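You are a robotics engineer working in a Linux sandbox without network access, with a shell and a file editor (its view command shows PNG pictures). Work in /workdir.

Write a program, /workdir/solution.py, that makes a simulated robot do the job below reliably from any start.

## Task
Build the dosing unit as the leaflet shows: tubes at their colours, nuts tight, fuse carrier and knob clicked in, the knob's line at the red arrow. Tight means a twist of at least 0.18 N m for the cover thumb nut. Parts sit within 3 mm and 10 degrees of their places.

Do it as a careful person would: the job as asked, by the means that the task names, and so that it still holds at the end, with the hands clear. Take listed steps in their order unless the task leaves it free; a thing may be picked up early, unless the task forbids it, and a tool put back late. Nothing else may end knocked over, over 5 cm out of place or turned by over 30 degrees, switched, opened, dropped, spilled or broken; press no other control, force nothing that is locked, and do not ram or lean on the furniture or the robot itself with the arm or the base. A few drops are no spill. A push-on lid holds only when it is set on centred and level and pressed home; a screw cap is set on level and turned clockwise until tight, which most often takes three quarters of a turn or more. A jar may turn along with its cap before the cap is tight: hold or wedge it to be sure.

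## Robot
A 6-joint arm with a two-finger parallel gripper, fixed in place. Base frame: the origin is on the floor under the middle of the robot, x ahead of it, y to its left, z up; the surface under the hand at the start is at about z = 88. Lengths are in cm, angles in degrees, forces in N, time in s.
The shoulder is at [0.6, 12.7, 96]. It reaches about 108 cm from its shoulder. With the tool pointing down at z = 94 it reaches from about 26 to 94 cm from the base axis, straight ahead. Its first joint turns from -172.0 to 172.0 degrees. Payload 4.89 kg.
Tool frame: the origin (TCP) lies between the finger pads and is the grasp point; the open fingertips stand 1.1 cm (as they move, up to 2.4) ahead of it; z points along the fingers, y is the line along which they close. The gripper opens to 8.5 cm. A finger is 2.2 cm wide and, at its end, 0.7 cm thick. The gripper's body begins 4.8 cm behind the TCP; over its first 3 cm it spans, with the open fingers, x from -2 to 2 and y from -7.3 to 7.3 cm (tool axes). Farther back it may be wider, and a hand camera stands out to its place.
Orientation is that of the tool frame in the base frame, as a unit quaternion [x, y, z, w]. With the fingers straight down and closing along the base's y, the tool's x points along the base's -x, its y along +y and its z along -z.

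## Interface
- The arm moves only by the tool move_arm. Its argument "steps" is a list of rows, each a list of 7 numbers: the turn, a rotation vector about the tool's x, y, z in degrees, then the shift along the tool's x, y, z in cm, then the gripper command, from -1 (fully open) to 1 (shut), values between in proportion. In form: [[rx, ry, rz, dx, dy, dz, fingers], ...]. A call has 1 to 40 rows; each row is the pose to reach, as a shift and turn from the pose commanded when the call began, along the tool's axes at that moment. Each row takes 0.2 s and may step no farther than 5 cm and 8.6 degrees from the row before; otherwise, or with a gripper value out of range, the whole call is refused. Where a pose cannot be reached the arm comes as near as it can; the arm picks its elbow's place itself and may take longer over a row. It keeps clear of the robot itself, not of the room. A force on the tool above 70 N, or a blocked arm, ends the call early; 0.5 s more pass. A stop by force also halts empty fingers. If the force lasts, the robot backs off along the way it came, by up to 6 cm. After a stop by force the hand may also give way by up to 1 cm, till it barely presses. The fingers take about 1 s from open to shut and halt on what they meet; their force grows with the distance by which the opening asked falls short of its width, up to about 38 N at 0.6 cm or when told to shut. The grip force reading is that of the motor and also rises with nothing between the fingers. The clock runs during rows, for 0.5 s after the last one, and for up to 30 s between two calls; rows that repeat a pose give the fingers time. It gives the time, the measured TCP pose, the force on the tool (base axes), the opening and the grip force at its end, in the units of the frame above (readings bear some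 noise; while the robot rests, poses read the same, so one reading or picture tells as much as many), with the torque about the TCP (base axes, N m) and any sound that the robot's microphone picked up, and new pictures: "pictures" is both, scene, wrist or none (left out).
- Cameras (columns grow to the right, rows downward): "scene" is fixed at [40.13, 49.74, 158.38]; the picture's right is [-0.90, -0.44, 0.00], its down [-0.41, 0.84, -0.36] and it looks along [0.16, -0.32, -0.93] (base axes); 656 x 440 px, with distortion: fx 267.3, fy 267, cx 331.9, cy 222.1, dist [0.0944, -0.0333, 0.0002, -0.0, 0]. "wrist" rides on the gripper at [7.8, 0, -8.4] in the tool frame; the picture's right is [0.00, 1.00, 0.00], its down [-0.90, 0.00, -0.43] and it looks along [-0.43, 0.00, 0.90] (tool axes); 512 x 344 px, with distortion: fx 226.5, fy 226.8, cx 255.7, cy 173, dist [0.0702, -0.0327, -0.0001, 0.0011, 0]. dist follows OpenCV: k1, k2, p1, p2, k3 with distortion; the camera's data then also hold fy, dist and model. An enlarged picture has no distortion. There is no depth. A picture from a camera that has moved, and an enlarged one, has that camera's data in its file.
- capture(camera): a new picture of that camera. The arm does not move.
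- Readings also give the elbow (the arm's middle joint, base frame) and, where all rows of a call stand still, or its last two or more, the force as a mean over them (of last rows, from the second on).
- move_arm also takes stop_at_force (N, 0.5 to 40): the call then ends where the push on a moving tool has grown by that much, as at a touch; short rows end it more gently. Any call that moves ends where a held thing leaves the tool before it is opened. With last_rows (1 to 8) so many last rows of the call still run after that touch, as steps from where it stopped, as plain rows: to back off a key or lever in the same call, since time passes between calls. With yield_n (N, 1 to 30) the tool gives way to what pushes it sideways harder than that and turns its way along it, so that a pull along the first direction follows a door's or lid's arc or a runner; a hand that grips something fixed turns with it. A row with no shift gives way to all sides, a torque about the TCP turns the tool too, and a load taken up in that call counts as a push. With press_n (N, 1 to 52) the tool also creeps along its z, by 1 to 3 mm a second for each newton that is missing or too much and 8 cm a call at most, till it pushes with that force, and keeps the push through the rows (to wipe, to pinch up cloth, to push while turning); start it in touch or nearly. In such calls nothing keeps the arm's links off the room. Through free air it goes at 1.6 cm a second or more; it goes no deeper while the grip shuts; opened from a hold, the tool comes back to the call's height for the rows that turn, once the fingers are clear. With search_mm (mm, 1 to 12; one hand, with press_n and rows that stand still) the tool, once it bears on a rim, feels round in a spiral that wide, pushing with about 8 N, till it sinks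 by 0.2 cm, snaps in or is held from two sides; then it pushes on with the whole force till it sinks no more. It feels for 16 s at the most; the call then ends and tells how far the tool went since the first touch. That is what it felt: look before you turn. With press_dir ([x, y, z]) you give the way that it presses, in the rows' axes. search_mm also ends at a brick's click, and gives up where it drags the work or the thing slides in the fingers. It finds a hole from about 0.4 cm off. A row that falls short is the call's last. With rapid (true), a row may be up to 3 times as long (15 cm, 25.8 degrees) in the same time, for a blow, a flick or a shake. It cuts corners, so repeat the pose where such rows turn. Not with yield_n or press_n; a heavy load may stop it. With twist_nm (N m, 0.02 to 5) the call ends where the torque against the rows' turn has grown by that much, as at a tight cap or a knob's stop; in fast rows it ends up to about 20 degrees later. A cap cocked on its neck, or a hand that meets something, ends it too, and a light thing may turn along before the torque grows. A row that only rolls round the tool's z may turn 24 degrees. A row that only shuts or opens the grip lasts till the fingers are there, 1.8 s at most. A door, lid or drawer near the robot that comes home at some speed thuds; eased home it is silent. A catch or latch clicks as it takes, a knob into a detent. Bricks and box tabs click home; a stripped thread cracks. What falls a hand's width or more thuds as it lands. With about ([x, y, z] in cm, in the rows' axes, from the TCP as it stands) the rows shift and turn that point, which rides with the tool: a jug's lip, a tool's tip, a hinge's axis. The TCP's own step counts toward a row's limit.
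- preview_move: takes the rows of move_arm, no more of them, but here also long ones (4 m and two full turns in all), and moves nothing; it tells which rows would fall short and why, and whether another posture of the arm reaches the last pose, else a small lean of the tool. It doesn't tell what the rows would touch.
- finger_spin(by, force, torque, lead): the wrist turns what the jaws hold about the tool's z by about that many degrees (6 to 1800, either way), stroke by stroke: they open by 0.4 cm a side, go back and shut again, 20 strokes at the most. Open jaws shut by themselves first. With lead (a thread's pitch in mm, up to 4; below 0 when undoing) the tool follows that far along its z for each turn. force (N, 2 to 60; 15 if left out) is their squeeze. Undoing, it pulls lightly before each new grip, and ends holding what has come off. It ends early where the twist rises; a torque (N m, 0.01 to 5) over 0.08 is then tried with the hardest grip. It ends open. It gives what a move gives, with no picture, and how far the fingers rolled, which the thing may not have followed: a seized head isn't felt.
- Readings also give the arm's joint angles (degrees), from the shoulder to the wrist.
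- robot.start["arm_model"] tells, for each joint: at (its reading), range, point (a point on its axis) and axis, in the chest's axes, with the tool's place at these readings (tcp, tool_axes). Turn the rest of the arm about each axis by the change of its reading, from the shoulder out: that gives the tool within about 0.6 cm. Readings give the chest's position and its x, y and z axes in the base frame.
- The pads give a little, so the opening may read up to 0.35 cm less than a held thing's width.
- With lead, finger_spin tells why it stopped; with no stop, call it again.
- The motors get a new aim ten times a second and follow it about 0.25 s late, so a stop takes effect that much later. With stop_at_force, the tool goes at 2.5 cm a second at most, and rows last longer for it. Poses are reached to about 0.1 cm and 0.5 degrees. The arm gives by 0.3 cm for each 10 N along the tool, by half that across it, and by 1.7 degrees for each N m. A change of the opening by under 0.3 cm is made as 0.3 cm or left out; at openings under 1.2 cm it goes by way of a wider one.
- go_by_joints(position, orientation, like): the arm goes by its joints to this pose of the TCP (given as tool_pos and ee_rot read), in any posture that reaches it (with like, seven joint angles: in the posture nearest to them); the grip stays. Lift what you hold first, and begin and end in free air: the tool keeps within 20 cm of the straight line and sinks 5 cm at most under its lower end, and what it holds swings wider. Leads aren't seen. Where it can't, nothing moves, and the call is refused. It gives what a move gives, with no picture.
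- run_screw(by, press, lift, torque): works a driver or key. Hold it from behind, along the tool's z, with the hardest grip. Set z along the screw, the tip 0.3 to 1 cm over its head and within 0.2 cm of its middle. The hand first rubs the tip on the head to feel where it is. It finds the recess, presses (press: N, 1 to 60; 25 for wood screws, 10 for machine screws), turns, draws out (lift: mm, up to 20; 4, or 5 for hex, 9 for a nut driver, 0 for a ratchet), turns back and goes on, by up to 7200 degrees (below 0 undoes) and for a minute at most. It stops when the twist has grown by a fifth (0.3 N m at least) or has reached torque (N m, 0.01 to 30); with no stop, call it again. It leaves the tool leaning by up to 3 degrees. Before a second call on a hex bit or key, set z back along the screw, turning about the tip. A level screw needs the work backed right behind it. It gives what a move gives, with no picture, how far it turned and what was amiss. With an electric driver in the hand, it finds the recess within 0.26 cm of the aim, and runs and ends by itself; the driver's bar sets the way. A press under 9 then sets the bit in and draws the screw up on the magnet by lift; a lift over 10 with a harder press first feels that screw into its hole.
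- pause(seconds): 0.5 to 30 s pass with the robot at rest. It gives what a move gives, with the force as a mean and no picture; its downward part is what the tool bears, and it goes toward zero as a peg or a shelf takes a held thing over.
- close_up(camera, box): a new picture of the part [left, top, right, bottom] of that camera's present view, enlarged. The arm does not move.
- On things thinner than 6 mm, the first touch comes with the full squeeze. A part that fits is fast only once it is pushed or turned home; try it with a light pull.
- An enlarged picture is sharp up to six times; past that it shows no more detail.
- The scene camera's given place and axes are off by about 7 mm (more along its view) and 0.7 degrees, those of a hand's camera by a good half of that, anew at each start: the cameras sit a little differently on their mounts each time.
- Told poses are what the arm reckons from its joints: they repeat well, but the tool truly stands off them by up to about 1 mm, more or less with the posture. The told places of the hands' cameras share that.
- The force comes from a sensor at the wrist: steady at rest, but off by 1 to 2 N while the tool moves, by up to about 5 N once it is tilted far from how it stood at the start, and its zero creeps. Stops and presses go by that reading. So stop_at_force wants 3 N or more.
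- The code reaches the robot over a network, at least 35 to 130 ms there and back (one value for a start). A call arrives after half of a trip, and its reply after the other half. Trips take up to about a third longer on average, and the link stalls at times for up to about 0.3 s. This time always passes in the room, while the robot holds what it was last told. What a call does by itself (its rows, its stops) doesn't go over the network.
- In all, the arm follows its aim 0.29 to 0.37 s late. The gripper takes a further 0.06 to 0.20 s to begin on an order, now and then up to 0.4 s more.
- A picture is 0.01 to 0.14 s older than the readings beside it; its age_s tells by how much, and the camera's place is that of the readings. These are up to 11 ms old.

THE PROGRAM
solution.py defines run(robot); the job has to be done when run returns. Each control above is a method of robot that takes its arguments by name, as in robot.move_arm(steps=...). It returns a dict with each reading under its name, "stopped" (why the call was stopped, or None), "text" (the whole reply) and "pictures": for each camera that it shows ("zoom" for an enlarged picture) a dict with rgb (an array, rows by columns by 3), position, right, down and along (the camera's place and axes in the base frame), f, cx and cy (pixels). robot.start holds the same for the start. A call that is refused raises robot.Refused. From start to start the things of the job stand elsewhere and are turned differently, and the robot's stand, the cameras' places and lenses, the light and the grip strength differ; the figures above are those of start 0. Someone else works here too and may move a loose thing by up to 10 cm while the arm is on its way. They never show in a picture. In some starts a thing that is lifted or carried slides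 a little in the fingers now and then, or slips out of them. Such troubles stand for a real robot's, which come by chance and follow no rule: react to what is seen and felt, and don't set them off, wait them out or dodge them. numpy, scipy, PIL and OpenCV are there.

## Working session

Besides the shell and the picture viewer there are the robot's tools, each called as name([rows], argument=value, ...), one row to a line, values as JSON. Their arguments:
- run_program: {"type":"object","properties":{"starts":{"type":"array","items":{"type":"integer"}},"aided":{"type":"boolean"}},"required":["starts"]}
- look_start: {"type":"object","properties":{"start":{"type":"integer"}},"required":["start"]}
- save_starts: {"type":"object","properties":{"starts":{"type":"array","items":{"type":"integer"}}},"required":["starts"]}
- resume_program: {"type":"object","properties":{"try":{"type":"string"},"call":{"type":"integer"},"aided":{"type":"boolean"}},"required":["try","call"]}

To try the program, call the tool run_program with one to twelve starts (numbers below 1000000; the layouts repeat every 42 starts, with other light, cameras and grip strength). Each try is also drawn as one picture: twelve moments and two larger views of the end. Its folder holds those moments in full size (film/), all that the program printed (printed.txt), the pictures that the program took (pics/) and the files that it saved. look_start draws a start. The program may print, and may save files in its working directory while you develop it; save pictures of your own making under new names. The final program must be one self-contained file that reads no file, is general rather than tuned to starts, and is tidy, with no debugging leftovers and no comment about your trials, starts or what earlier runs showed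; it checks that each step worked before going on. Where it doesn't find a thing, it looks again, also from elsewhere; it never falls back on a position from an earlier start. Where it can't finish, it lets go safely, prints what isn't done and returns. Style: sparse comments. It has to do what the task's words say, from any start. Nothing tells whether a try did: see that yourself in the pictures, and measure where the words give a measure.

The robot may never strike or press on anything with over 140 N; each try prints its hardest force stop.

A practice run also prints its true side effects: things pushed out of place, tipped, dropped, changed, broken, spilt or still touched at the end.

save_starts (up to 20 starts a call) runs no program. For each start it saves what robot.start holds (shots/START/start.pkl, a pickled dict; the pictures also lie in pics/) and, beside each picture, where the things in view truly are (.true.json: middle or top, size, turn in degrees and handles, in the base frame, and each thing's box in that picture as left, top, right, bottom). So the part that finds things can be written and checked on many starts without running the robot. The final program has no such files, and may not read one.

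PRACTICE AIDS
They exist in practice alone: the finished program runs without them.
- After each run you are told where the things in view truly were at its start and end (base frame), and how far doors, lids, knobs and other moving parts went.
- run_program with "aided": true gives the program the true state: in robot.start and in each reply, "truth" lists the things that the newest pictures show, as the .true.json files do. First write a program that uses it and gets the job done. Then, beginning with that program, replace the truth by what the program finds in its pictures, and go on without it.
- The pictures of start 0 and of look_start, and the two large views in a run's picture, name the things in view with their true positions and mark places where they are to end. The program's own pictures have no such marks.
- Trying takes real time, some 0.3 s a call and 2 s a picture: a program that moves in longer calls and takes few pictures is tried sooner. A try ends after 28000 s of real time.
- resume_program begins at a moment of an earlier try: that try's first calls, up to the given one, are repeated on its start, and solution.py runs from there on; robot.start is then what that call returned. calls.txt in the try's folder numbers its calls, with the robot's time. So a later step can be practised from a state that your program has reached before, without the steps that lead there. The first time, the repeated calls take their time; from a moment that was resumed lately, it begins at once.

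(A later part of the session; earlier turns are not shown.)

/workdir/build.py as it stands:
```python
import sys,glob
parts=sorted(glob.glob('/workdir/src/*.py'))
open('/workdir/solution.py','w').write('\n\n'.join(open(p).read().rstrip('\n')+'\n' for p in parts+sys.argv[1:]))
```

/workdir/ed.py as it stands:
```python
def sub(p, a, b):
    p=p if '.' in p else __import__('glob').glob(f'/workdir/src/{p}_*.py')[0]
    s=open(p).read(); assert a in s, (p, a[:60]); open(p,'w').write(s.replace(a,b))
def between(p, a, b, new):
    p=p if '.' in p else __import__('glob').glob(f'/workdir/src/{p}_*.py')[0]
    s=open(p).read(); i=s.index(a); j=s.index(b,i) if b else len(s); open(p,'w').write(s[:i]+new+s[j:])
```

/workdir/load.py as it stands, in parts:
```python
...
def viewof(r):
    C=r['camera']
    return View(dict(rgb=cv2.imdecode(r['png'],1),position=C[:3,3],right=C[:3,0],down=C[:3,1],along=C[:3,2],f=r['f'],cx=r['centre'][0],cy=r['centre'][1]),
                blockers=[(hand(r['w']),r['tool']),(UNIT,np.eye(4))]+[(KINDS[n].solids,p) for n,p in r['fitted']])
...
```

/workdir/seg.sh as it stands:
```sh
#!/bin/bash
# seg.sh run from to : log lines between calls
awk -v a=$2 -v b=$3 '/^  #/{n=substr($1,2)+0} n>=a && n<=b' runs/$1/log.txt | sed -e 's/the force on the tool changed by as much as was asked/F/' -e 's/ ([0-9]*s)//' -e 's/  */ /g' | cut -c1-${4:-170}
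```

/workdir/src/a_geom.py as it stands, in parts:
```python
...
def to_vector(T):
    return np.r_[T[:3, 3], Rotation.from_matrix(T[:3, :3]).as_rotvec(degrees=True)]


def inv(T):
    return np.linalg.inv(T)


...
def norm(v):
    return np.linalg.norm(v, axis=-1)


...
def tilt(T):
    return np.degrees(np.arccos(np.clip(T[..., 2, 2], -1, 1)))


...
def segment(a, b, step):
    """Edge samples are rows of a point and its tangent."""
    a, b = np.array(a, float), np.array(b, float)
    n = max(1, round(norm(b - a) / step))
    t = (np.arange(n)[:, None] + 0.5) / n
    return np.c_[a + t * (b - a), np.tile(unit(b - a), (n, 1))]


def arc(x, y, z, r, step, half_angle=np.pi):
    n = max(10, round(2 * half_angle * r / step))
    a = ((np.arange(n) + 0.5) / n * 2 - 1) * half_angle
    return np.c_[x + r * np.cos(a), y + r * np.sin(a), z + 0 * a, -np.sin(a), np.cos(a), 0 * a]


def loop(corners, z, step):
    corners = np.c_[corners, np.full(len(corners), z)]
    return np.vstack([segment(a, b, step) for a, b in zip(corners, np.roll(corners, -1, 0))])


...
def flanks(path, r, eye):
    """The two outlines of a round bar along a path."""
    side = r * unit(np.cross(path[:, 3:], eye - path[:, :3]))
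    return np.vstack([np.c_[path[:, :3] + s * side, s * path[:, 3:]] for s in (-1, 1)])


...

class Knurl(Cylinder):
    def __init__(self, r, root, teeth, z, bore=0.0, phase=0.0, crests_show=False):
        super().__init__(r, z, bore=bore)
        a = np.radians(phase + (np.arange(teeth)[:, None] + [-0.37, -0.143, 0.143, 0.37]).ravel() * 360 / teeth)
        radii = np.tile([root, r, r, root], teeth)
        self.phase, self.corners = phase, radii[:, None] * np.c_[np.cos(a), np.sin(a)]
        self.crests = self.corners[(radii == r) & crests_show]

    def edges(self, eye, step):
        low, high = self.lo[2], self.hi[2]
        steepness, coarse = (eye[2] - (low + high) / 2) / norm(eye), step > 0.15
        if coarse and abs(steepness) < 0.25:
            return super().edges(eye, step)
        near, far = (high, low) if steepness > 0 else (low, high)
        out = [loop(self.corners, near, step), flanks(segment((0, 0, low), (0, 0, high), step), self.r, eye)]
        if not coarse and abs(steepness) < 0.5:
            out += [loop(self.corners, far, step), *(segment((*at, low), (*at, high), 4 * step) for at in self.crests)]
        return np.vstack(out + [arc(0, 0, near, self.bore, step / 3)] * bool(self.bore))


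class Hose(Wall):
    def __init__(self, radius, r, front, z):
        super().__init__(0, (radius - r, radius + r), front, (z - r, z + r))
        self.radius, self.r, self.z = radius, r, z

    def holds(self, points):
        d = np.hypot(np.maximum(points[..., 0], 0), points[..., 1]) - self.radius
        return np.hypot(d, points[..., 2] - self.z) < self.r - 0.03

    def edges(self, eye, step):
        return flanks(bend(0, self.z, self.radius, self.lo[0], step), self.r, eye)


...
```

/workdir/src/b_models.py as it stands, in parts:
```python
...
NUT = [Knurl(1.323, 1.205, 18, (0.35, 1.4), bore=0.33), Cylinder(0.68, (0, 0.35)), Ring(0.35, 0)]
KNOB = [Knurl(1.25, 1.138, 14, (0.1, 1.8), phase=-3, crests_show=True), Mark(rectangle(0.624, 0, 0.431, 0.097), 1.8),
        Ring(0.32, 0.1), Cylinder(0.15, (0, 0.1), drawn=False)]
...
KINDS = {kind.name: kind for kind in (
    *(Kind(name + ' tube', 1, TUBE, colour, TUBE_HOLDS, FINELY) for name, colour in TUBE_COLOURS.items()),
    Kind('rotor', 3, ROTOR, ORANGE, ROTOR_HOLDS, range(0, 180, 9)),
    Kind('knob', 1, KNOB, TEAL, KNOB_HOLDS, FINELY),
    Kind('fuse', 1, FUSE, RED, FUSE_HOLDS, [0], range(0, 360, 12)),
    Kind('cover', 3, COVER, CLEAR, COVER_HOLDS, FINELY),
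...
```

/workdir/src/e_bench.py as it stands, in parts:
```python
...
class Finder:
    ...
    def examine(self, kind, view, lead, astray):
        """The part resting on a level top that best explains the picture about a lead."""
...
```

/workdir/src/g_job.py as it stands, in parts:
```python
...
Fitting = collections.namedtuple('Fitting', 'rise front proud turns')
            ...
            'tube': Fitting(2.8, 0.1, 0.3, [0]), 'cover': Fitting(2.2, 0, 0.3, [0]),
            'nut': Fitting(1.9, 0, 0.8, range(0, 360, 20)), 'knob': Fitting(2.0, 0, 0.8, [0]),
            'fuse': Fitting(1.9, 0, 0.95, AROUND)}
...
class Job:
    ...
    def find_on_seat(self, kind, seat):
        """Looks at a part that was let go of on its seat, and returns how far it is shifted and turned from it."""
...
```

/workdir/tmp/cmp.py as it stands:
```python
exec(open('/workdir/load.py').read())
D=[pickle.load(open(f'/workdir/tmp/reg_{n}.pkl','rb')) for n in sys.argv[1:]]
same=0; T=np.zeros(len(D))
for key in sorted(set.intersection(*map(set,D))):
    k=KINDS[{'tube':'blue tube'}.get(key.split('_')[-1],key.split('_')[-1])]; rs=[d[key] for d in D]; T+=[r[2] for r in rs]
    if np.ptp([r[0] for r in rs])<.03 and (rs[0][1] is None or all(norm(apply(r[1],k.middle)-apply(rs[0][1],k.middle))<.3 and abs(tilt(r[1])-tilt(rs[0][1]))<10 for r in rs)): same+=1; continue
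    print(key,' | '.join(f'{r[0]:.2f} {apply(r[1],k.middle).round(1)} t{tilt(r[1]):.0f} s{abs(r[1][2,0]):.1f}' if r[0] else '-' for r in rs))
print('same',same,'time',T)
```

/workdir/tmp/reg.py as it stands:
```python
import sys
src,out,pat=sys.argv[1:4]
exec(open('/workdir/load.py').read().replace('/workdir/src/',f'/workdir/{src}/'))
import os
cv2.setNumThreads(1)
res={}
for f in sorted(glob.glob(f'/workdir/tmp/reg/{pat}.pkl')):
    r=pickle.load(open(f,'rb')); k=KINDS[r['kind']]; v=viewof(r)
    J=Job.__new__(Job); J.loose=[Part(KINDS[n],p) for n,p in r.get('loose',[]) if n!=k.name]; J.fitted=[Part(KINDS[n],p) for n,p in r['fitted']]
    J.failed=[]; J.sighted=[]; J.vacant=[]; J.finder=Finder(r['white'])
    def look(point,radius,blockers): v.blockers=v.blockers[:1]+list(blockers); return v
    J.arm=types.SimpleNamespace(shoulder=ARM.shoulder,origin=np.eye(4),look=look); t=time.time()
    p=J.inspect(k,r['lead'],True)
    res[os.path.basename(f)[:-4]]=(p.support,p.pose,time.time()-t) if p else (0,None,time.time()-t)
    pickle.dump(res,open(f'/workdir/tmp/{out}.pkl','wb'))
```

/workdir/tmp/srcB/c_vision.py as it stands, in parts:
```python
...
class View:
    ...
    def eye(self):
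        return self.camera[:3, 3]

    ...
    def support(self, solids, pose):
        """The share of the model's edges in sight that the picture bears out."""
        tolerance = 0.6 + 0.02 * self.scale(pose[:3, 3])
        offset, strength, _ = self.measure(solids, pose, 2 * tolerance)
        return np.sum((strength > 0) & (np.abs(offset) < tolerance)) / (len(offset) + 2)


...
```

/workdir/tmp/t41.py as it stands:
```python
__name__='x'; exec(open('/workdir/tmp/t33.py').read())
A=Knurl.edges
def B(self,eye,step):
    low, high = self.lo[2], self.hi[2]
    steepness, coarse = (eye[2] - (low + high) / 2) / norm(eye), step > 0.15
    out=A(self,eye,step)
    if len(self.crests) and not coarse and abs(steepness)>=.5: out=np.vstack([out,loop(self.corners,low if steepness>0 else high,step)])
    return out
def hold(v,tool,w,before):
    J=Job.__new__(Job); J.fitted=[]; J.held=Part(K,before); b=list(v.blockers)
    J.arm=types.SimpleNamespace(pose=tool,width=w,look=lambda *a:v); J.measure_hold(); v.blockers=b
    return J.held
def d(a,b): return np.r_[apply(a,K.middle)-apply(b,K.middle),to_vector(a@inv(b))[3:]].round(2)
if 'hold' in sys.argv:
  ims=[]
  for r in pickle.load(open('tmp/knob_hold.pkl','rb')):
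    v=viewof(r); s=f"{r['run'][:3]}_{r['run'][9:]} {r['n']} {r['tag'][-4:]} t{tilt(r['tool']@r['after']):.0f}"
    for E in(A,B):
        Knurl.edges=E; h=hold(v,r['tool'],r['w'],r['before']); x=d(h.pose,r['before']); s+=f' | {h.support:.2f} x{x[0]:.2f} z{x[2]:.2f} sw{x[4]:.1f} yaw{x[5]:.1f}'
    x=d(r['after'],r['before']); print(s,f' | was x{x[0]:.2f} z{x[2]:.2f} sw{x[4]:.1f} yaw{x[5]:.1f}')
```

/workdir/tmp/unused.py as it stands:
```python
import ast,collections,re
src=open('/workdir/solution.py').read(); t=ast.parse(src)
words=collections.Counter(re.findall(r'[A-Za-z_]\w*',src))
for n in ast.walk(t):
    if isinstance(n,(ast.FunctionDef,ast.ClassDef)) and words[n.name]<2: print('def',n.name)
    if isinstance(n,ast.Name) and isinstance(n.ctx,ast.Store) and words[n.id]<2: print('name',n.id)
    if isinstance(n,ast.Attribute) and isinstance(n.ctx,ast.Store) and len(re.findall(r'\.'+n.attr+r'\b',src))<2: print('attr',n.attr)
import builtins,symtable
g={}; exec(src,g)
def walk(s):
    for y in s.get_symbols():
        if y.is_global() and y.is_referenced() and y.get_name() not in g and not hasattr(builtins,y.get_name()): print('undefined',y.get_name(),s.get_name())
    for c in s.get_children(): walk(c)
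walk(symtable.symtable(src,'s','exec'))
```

```bash
cd /workdir && for f in runs/0[23]*/log.txt; do awk -v r=${f:5:12} '/^=====/{k=$2} /^lowered/ && (k=="knob"||k=="fuse"){s=s" "substr(k,1,1)$2} END{if(s)print r,s}' $f; done | tr '\n' '|'; ./seg.sh 034_start514 476 488
```

```text
020_start26/  k0.13 f-0.02 f0.45|020_start8/l  k0.09 f-0.0 f0.75|021_start12/  k-0.07 f0.76|021_start21/  k0.12 f-0.04 f0.54|021_start27/  k-0.02 k-0.09 k0.03 k0.14 f-0.02 f0.57|022_start128  k0.15 f0.03 f-0.03 f0.67|022_start138  k0.14 f0.45|022_start143  k0.16 f0.69|022_start147  k0.12 f0.8|022_start148  k0.13 f0.58|022_start151  k0.15 f0.03 f0.51|022_start152  k0.14 f-0.02 f0.83|022_start153  k0.11 f0.59|023_start168  k0.14 f0.59|023_start173  k0.08 f0.08 f0.04 f0.6|023_start176  k0.1 k0.95 k0.93 k0.97 k0.95 k-0.17 k1.1 k1.07 k1.09 k1.1 k-0.01 k1.1 k1.11 k1.11 k1.08 k0.02 k1.08 k1.09 k1.1 k1.09 k0.01 k1.0 k1.03 k0.99 k1.0 k-0.03 k1.11 k1.11 k1.12 k1.11 k-0.03 k1.09 k1.11 k1.07 k1.07 k-0.01 k1.11 k0.99 k1.01 k0.98 k-0.08 k1.08 k1.08 k1.09 k1.08 k0.01 k1.07 k1.07 k0.12 k0.97 k0.94 k0.95 k0.94 k-0.16 f0.01 f1.17 f1.16 f1.17 f1.17 f-0.04 f1.15 f1.16 f1.17 f1.15 f-0.05 f1.19 f1.2 f1.15 f1.17 f-0.04 f1.19 f1.17 f1.18 f1.18 f-0.03 f1.18 f1.2 f1.2 f1.18 f-0.03 f1.17 f1.16 f1.17 f1.16 f-0.03 f1.2 f1.17 f1.17 f1.17 f-0.03 f1.17 f1.19 f1.18 f1.18 f-0.02|023_start178  k0.11 f0.01 f0.76|023_start181  k0.13 f0.03 f-0.0 f0.03 f0.65|023_start184  k0.11 f-0.04 f-0.08 f0.79|023_start199  k0.15 f-0.01 f-0.07 f-0.06 f0.05 f0.59|023_start204  k1.13 k0.14 f0.0 f0.05 f0.51|023_start209  f0.04 f0.59|025_start211  k0.14 f0.02 f-0.08 f0.72|025_start213  k0.12 f0.01 f-0.09 f0.59|025_start215  k0.13 f0.06 f0.6|025_start219  k1.1 k0.12 f0.01 f0.57|025_start224  k1.68 f-0.07 f0.51|025_start235  k0.05 f-0.01 f0.02 f-0.03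 f0.01 f0.01 f0.01 f-0.02 f-0.01 f-0.01 f0.01 f0.02 f0.02|026_start253  k-0.06 k-0.05 k0.15 f-0.06 f1.21 f1.2 f1.19 f1.19 f-0.03 f0.77|026_start260  k0.07 f0.05 f0.61|026_start266  k-0.02 k0.04 k0.11 f-0.03 f-0.05 f0.55|026_start271  k-0.3 k-0.09 k0.14 f0.6|026_start277  k0.02 f-0.06 f0.1 f0.59|026_start282  k0.14 f0.01 f0.08 f0.6|034_start507  k0.14 f-0.01 f0.0 f0.75|034_start514  k0.1 f0.04 f0.81| #476 t899 steps=13 [-9.41 -5.83 8.87] y-59 l0 j58 F[0.3, -0.6, 0.6] M0.01 w2.37 g30.5 
 #477 t902 steps=2 stop_a=10 [-9.43 -5.85 4.88] y-59 l0 j58 F[0.1, -0.2, 1.0] M0.03 w2.37 g30.9 
hold 478 knob [-0.02 -0.01 0. -0.22 0.54 0.26] 0.89
unit [ 0.05 -0.03 0. ] 0.87
 #479 t904 steps=1 [-9.41 -5.94 4.9 ] y-59 l1 j58 F[0.2, -0.3, 0.7] M0.02 w2.37 g30.6 
 #480 t906 steps=9 stop_a=6 [-9.36 -5.91 3. ] y-59 l1 j58 F[0.2, -0.1, 0.9] M0.04 w2.37 g30.3 stopped in row 9: F
lowered 0.1
 #481 t909 steps=6 stop_a=18 [-9.37 -5.9 3. ] y-59 l1 j58 F[-0.1, 0.1, 2.3] M0.04 w2.37 g30.9 stopped in row 6: F
 #482 t910 steps=3 [-9.37 -5.89 2.9 ] y-59 l1 j58 F[-0.1, -0.3, 0.9] M0.03 w2.97 g0.1 
 #483 t912 steps=3 [-9.37 -5.88 6.87] y-59 l1 j58 F[0.0, -0.4, -0.1] M0.0 w2.99 g0.2 
 #484 t913 steps=4 [-9.37 -5.89 6.87] y-59 l0 j58 F[-0.4, -0.4, -0.3] M0.0 w0.0 g25.0 
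 #485 t918 steps=20 stop_a=30 [-9.33 -5.88 4.25] y-59 l0 j58 F[0.1, -0.2, 3.2] M0.01 w0.0 g21.4 heard: snap | stopped in row 20: F
 #486 t919 steps=1 [-9.32 -5.98 7.31] y-59 l0 j58 F[0.7, -0.3, 0.5] M0.02 w0.0 g24.8 
 #487 t921 steps=1 [-9.33 -5.98 7.31] y-59 l0 j58 F[0.6, -0.3, 0.3] M0.02 w8.51 g0.0 
unit [ 0.04 -0.02 0.01] 0.92
seated 488 knob [ 0. 0. -0.04 0.26 0.77 -0.46] 0.92
===== fuse [-9.4 5.9 0. ] call 488 real 2058 cpu 72
plan 12.3 w1.7 [ -6.76 -25.27 -3.96] yaw-110 lean45 tip [-0. -0.14 1.27] -> [ -3. -26. -4.8] yaw-120.0 tilt0.0
```

```bash
cd /workdir && cat > tmp/e1.py <<'EOF'
exec(open('/workdir/ed.py').read())
between('a', "class Knurl(Cylinder):", "class Hose(Wall):", '''class Knurl(Cylinder):
    """A toothed cylinder; a bright one also shows its flutes, and its far rim from any side."""

    def __init__(self, r, root, teeth, z, bore=0.0, phase=0.0, bright=False):
        super().__init__(r, z, bore=bore)
        a = np.radians(phase + (np.arange(teeth)[:, None] + [-0.37, -0.143, 0.143, 0.37]).ravel() * 360 / teeth)
        radii = np.tile([root, r, r, root], teeth)
        self.phase, self.corners = phase, radii[:, None] * np.c_[np.cos(a), np.sin(a)]
        self.bright, self.crests = bright, self.corners[radii == r]

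    def edges(self, eye, step):
        low, high = self.lo[2], self.hi[2]
        steepness, fine = (eye[2] - (low + high) / 2) / norm(eye), step <= 0.15
        if abs(steepness) < 0.25 and not fine:
            return super().edges(eye, step)
        (near, far), side_on = (high, low) if steepness > 0 else (low, high), abs(steepness) < 0.5
        out = [loop(self.corners, near, step), flanks(segment((0, 0, low), (0, 0, high), step), self.r, eye)]
        if fine and (side_on or self.bright):
            out.append(loop(self.corners, far, step))
        if fine and side_on and self.bright:
            out += [segment((*at, low), (*at, high), 4 * step) for at in self.crests]
        return np.vstack(out + [arc(0, 0, near, self.bore, step / 3)] * bool(self.bore))


''')
sub('b', "Knurl(1.25, 1.138, 14, (0.1, 1.8), phase=-3, crests_show=True)", "Knurl(1.244, 1.133, 14, (0.1, 1.8), phase=-3, bright=True)")
sub('g', "'knob': Fitting(2.0, 0, 0.8, [0])", "'knob': Fitting(2.0, 0, 0.55, [0])")
EOF
python3 tmp/e1.py; export OMP_NUM_THREADS=1 OPENBLAS_NUM_THREADS=1; (timeout 550 python3 tmp/reg.py src reg_K4 '*_knob' &  timeout 250 python3 tmp/t33.py | cut -d'|' -f2 | tr '\n' ';';  timeout 300 python3 tmp/t41.py hold | cut -d'|' -f1,2 | awk '{printf "%s %s %s %s; ", $6,$7,$8,$10}'; wait); echo; python3 tmp/cmp.py K3 K4
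```

```text
 0.93 [-9.86 -7.69  1.19] [0.25 0.97 0.  ] 6.3s; 0.88 [-9.96 -8.06  1.19] [-0.25 -0.97 -0.  ] 6.6s; 0.81 [-9.98 -8.09  1.22] [-0.25 -0.97 -0.  ] 5.3s; 0.87 [-9.96 -8.04  1.2 ] [-0.25 -0.97 -0.  ] 6.8s; 0.86 [-9.98 -8.09  1.18] [-0.25 -0.97 -0.  ] 6.9s; 0.78 [-9.6  -8.18  1.27] [-0.26 -0.96 -0.03] 5.4s; 0.86 [-9.96 -8.13  1.22] [-0.25 -0.97  0.  ] 7.0s; 0.87 [-9.98 -8.06  1.17] [-0.25 -0.97 -0.  ] 7.2s; 0.81 [-10.1   -8.01   1.26] [-0.25 -0.97  0.01] 5.8s; 0.91 [-10.11  -8.16   1.26] [-0.25 -0.97 -0.  ] 5.6s; 0.89 [-9.99 -8.15  1.16] [-0.25 -0.97  0.  ] 7.4s; 0.79 [-9.99 -8.09  1.18] [-0.25 -0.97 -0.  ] 6.4s;0.94 x0.01 z0.00 yaw0.2; 0.83 x0.05 z-0.00 yaw0.0; 0.89 x-0.03 z0.00 yaw0.1; 0.91 x0.10 z-0.00 yaw0.2; 0.91 x-0.03 z0.00 yaw-0.3; 0.83 x0.08 z-0.00 yaw-0.6; 0.88 x0.06 z0.00 yaw-0.0; 0.91 x0.00 z0.00 yaw0.1; 0.87 x0.03 z-0.00 yaw-0.3; 0.90 x0.01 z0.00 yaw0.3; 0.94 x0.00 z0.00 yaw0.1; 0.86 x0.15 z-0.00 yaw0.6; 0.86 x0.08 z-0.00 yaw-0.0; 0.93 x-0.05 z0.00 yaw0.4; 0.92 x0.01 z0.00 yaw0.3; 0.92 x0.02 z0.00 yaw-0.1; 0.86 x-0.02 z0.00 yaw-0.3; 0.91 x0.01 z0.00 yaw0.3; 0.88 x0.02 z0.00 yaw-0.2; 0.92 x0.09 z0.00 yaw0.0; 0.89 x-0.01 z0.00 yaw0.1; 0.83 x-0.09 z-0.00 yaw-4.0; 0.87 x-0.11 z-0.00 yaw0.1; 0.84 x-0.00 z0.00 yaw0.2; 0.92 x0.00 z-0.00 yaw-0.2; 0.91 x0.03 z0.00 yaw-0.9; 0.90 x0.07 z-0.00 yaw0.3; 0.92 x-0.05 z-0.00 yaw0.1; 0.92 x0.13 z-0.21 yaw0.5; 0.86 x0.05 z-0.00 yaw-1.2; 0.93 x-0.02 z0.00 yaw-0.1; 0.91 x0.59 z-0.75 yaw0.6; 0.87 x0.61 z-0.70 yaw0.4; 0.79 x0.60 z-0.70 yaw0.8; 0.90 x0.03 z-0.00 yaw0.1; 0.88 x-0.00 z-0.00 yaw0.3; 0.95 x-0.04 z0.54 yaw0.0; 0.91 x0.13 z-0.18 yaw-0.1; 0.88 x-0.02 z0.00 yaw0.0; 0.88 x-0.00 z-0.00 yaw0.5; 0.88 x-0.03 z-0.00 yaw0.2; 
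025_224_0686_knob 0.68 [ -2.7 -33.1  -3.4] t169 s0.1 | 0.64 [ -2.7 -33.   -3.3] t169 s0.2
026_271_0420_knob 0.90 [-1.1 -9.2  4. ] t90 s0.5 | 0.95 [-1.1 -9.2  4.1] t90 s0.7
same 35 time [184.45 218.92]
```

```bash
cd /workdir && cat > tmp/t45.py <<'EOF'
exec(open('/workdir/load.py').read()); K=KINDS['knob']
if 'ex' in sys.argv:
  ok=[]
  for r in pickle.load(open('tmp/knob_ex.pkl','rb')):
    s0=float(r['tag'][-4:])
    if s0<.45: continue
    v=viewof(r); p=Finder(r['white']).examine(K,v,r['lead'],tilt(r['pose'])>90 or r['pose'][2,3]>-1); x=to_vector(inv(r['pose'])@p.pose)
    if norm(x[:3])<.05 and abs(x[5])<1 and abs(p.support-s0)<.06: ok.append(p.support)
    else: print(r['run'],r['n'],s0,round(p.support,2),x,round(norm(v.eye-p.at)))
  print(len(ok),np.round(sorted(ok),2))
else:
  for r in pickle.load(open('tmp/knob_seat.pkl','rb')):
    v=viewof(r); v.blockers=[b for b in v.blockers if b[0] is not KNOB]; J=Job.__new__(Job); J.fitted=[]; J.arm=types.SimpleNamespace(move=lambda **k:0,look=lambda *a:v)
    try: o=J.find_on_seat(K,r['seat']); p=v.blockers.pop()[1]; print(r['tag'][-4:],round(v.support(KNOB,p),2),round(norm(o[:3]),2),round(o[5],1),end='; ')
    except Mishap as m: print(r['run'],r['tag'],m,end='; ')
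EOF
export OMP_NUM_THREADS=1 OPENBLAS_NUM_THREADS=1; (timeout 550 python3 tmp/t45.py ex & timeout 500 python3 tmp/t45.py; wait); grep -n "sure" src/e_bench.py | head -5
```

```text
0.91 0.92 0.05 0.2; 0.84 0.8 0.18 0.9; 0.93 0.93 0.05 -0.3; 0.91 0.9 0.06 -0.0; 0.93 0.93 0.07 0.0; 0.88 0.88 0.1 -0.0; 0.93 0.94 0.05 0.9; 0.96 0.95 0.08 0.5; 0.93 0.92 0.04 -0.2; 0.93 0.94 0.05 -0.4; 0.92 0.93 0.05 -0.2; 0.95 0.94 0.1 0.1; 0.93 0.93 0.06 -0.2; 0.92 0.91 0.05 0.0; 0.93 0.94 0.07 0.4; 0.91 0.91 0.05 0.2; 0.93 0.92 0.04 0.2; 0.92 0.92 0.04 0.0; 0.96 0.95 0.04 -0.0; 0.88 0.91 0.06 -0.1; 0.93 0.93 0.07 0.1; 0.96 0.95 0.05 0.7; 0.93 0.91 0.05 0.0; 0.94 0.93 0.06 0.0; 0.95 0.92 0.04 -0.2; 0.90 0.92 0.05 0.0; 0.92 0.89 0.05 0.0; 0.92 0.92 0.05 -0.3; 11:    def sure(self):Traceback (most recent call last):
  File "/workdir/tmp/t45.py", line 7, in <module>
    v=viewof(r); p=Finder(r['white']).examine(K,v,r['lead'],tilt(r['pose'])>90 or r['pose'][2,3]>-1); x=to_vector(inv(r['pose'])@p.pose)
                   ~~~~~~~~~~~~~~~~~~~~~~~~~~^^^^^^^^^^^^^^^^^^^^^^^^^^^^^^^^^^^^^^^^^^^^^^^^^^^^^^^
  File "/workdir/src/e_bench.py", line 103, in examine
    rests = [(kind.upright, kind.looks), (kind.lying, kind.side)] + [(kind.inverted, kind.looks)] * astray
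                                                                    ~~~~~~~~~~~~~~~~~~~~~~~~~~~~~~^~~~~~~~
TypeError: can't multiply sequence by non-int of type 'numpy.bool'
```

```bash
cd /workdir && sed -i "s/tilt(r\['pose'\])>90 or r\['pose'\]\[2,3\]>-1/bool(tilt(r['pose'])>90 or r['pose'][2,3]>-1)/" tmp/t45.py; export OMP_NUM_THREADS=1 OPENBLAS_NUM_THREADS=1; (timeout 550 python3 tmp/t45.py ex & timeout 570 python3 tmp/t4.py > tmp/t4.out; wait); tail -8 tmp/t4.out | cut -c1-200; wc -l tmp/t4.out; sed -n 1,40p src/e_bench.py
```

```text
020_start26 35 0.91 0.95 [ -0.01  -0.     0.     0.     0.   -25.65] 39
022_start152 57 0.95 0.95 [-0.01  0.    0.    0.01  0.   25.81] 51
023_start173 33 0.63 0.66 [-0.01  0.01  0.    0.02 -0.01 52.08] 39
023_start204 38 0.85 0.93 [ 0.    0.   -0.    0.   -0.01 -0.05] 39
025_start213 35 0.94 0.94 [   0.01    0.      0.      0.01    0.01 -179.92] 37
025_start219 55 0.88 0.94 [ 0.    0.    0.   -0.   -0.01  0.1 ] 52
025_start224 37 0.95 0.93 [-0.01 -0.    0.    0.01  0.   25.83] 40
025_start224 583 0.87 0.88 [-0.    0.   -0.11  0.03 -0.   77.14] 29
025_start224 585 0.87 0.88 [  0.01   0.01  -0.12   0.04  -0.03 -51.46] 17
025_start235 413 0.58 0 [   5.53   -6.62   -0.     -0.      0.01 -157.31] 23
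025_start235 415 0.54 0 [   2.3    -7.65    0.     -0.      0.   -176.99] 21
026_start253 420 0.46 0.45 [ 0.02 -0.01 -0.    0.   -0.    1.23] 32
028_start345 53 0.5 0.29 [  -0.76   -0.24    0.     -0.      0.   -170.14] 50
030_start375 35 0.95 0.88 [ 0.01 -0.    0.01  0.01  0.   -0.14] 38
72 [0.71 0.77 0.79 0.8  0.82 0.82 0.83 0.83 0.83 0.83 0.87 0.88 0.88 0.88 0.89 0.89 0.89 0.89 0.9  0.91 0.91 0.91 0.91 0.91 0.91 0.92 0.92 0.92 0.92 0.93 0.93 0.93 0.93
 0.94 0.94 0.94 0.94 0.94 0.95 0.95 0.95 0.95 0.95 0.96 0.96 0.96 0.96 0.96 0.96 0.96 0.96 0.96 0.96 0.96 0.96 0.96 0.96 0.96 0.97 0.97 0.97 0.97 0.97 0.97 0.98 0.98
 0.98 0.98 0.98 0.98 0.98 0.98]
24 rotor [ 8.7 -2.3 -3.4] yaw83 t0 w4.1 c7.0 y-7t10 False 2s
25 rotor [ 9.5  2.4 -3.4] yaw-70 t0 w1.6 c4.8 y-70t30 True 0s
26 cover [ 20.1 -35.5  -4.6] yaw58 t11 w1.2 c12.7 y148t36 False 1s
27 cover [ 20.2 -33.   -4.7] yaw-18 t10 w3 c12.1 y162t35 False 1s
31 cover [ 19.  -33.   -4.5] yaw172 t0 w3 c7.8 y-8t10 False 1s
36 cover [ 20.3 -32.5  -4.7] yaw6 t12 w3 c9.2 y6t18 False 1s
37 rotor [ 8.9 -6.5 -3.4] yaw103 t0 w4.1 c6.2 y13t0 False 2s
41 cover [ 20.4 -34.2  -4.8] yaw-42 t9 w3 c10.5 y-42t24 False 1s
20 tmp/t4.out
# ---------------------------------------------------------------- finding the parts


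class Part:
    def __init__(self, kind, pose, support=1.0):
        self.kind, self.pose, self.support = kind, pose, support
        self.at, self.model = apply(pose, kind.middle), (kind.solids, pose)
        self.astray, self.seen_along = False, np.zeros(3)

    @property
    def sure(self):
        return self.support > (0.79 if self.kind.name == 'roller' else 0.62)

    def covers(self, point, margin=0.5):
        return norm((apply(self.pose, self.kind.sparse) - point)[:, :2]).min() < margin

    def bears_out(self, other):
        """Whether this is the other part in the same pose, seen from another side."""
        mine, its = (apply(part.pose, [(0, 0, 0), (0, 0, self.kind.height)]) for part in (self, other))
        same = other.kind is self.kind and min(norm(mine - ends).max() for ends in (its, its[::-1])) < 0.35
        return same and self.seen_along @ other.seen_along < 0.9


def ground(points, margin=0.0):
    xy = points[..., :2]
    over = [((xy > box.lo[:2] - margin) & (xy < box.hi[:2] + margin)).all(-1) for box in (CASE, BOARD)]
    return np.select(over, (0, MAT), TABLE)


def tippings(kind, pose):
    """How a flat part at this level pose may come to rest aslant, on an edge or on its own bumps."""
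    points = apply(pose, kind.dense[::13])
    middle = points.mean(0)
    rows, poses = np.c_[(points - middle)[:, :2], np.ones(len(points))], []
    for margin, share in ((0, 0), (0, 0.5), (0.7, 0)):
        floor = ground(points, margin)
        weight = [*share * rows[floor == floor.min(), :2].mean(0), 1]
        a, b, rise = linprog(weight, -rows, points[:, 2] - floor, bounds=(None, None)).x
        slanted = from_vector(np.r_[middle + (0, 0, rise), np.degrees([b, -a, 0])]) @ shift(*-middle) @ pose
        if 0.02 < np.hypot(a, b) < 0.5 and not any(within(slanted, other, 0.1, 1) for other in poses):
```

```bash
cd /workdir && cp -r src tmp/src_bak_ctx5 && python3 build.py && python3 tmp/unused.py; awk 'length>120{print FILENAME": "FNR}' solution.py; wc -l solution.py; python3 -c "import solution"; head -30 solution.py; grep -c -i none tmp/t4.out; df -h /workdir | tail -1
```

```text
undefined y top
undefined solid top
undefined s top
undefined x top
undefined top top
undefined kind top
1704 solution.py
"""Builds the dosing unit: rotors, rollers, tubes, covers, nuts, knob and fuse carrier.

Edge models of the unit and its parts are fitted to the wrist camera's pictures: to find a part, to see how it lies
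in the fingers, and to check it on its seat. Lengths are in cm, angles in degrees, and poses are 4x4 matrices.
"""
import collections
import contextlib
import functools
import itertools

import cv2
import numpy as np
from scipy import ndimage, sparse
from scipy.optimize import linprog
from scipy.spatial.transform import Rotation

# ---------------------------------------------------------------- geometry


def shift(x=0.0, y=0.0, z=0.0):
    T = np.eye(4)
    T[:3, 3] = x, y, z
    return T


def turn(axis, degrees):
    T = np.eye(4)
    i, j = {'x': (1, 2), 'y': (2, 0), 'z': (0, 1)}[axis]
    T[i, i] = T[j, j] = np.cos(np.radians(degrees))
    T[j, i] = np.sin(np.radians(degrees))
0
/dev/vda        252G  8.8G   73G  11% /
```

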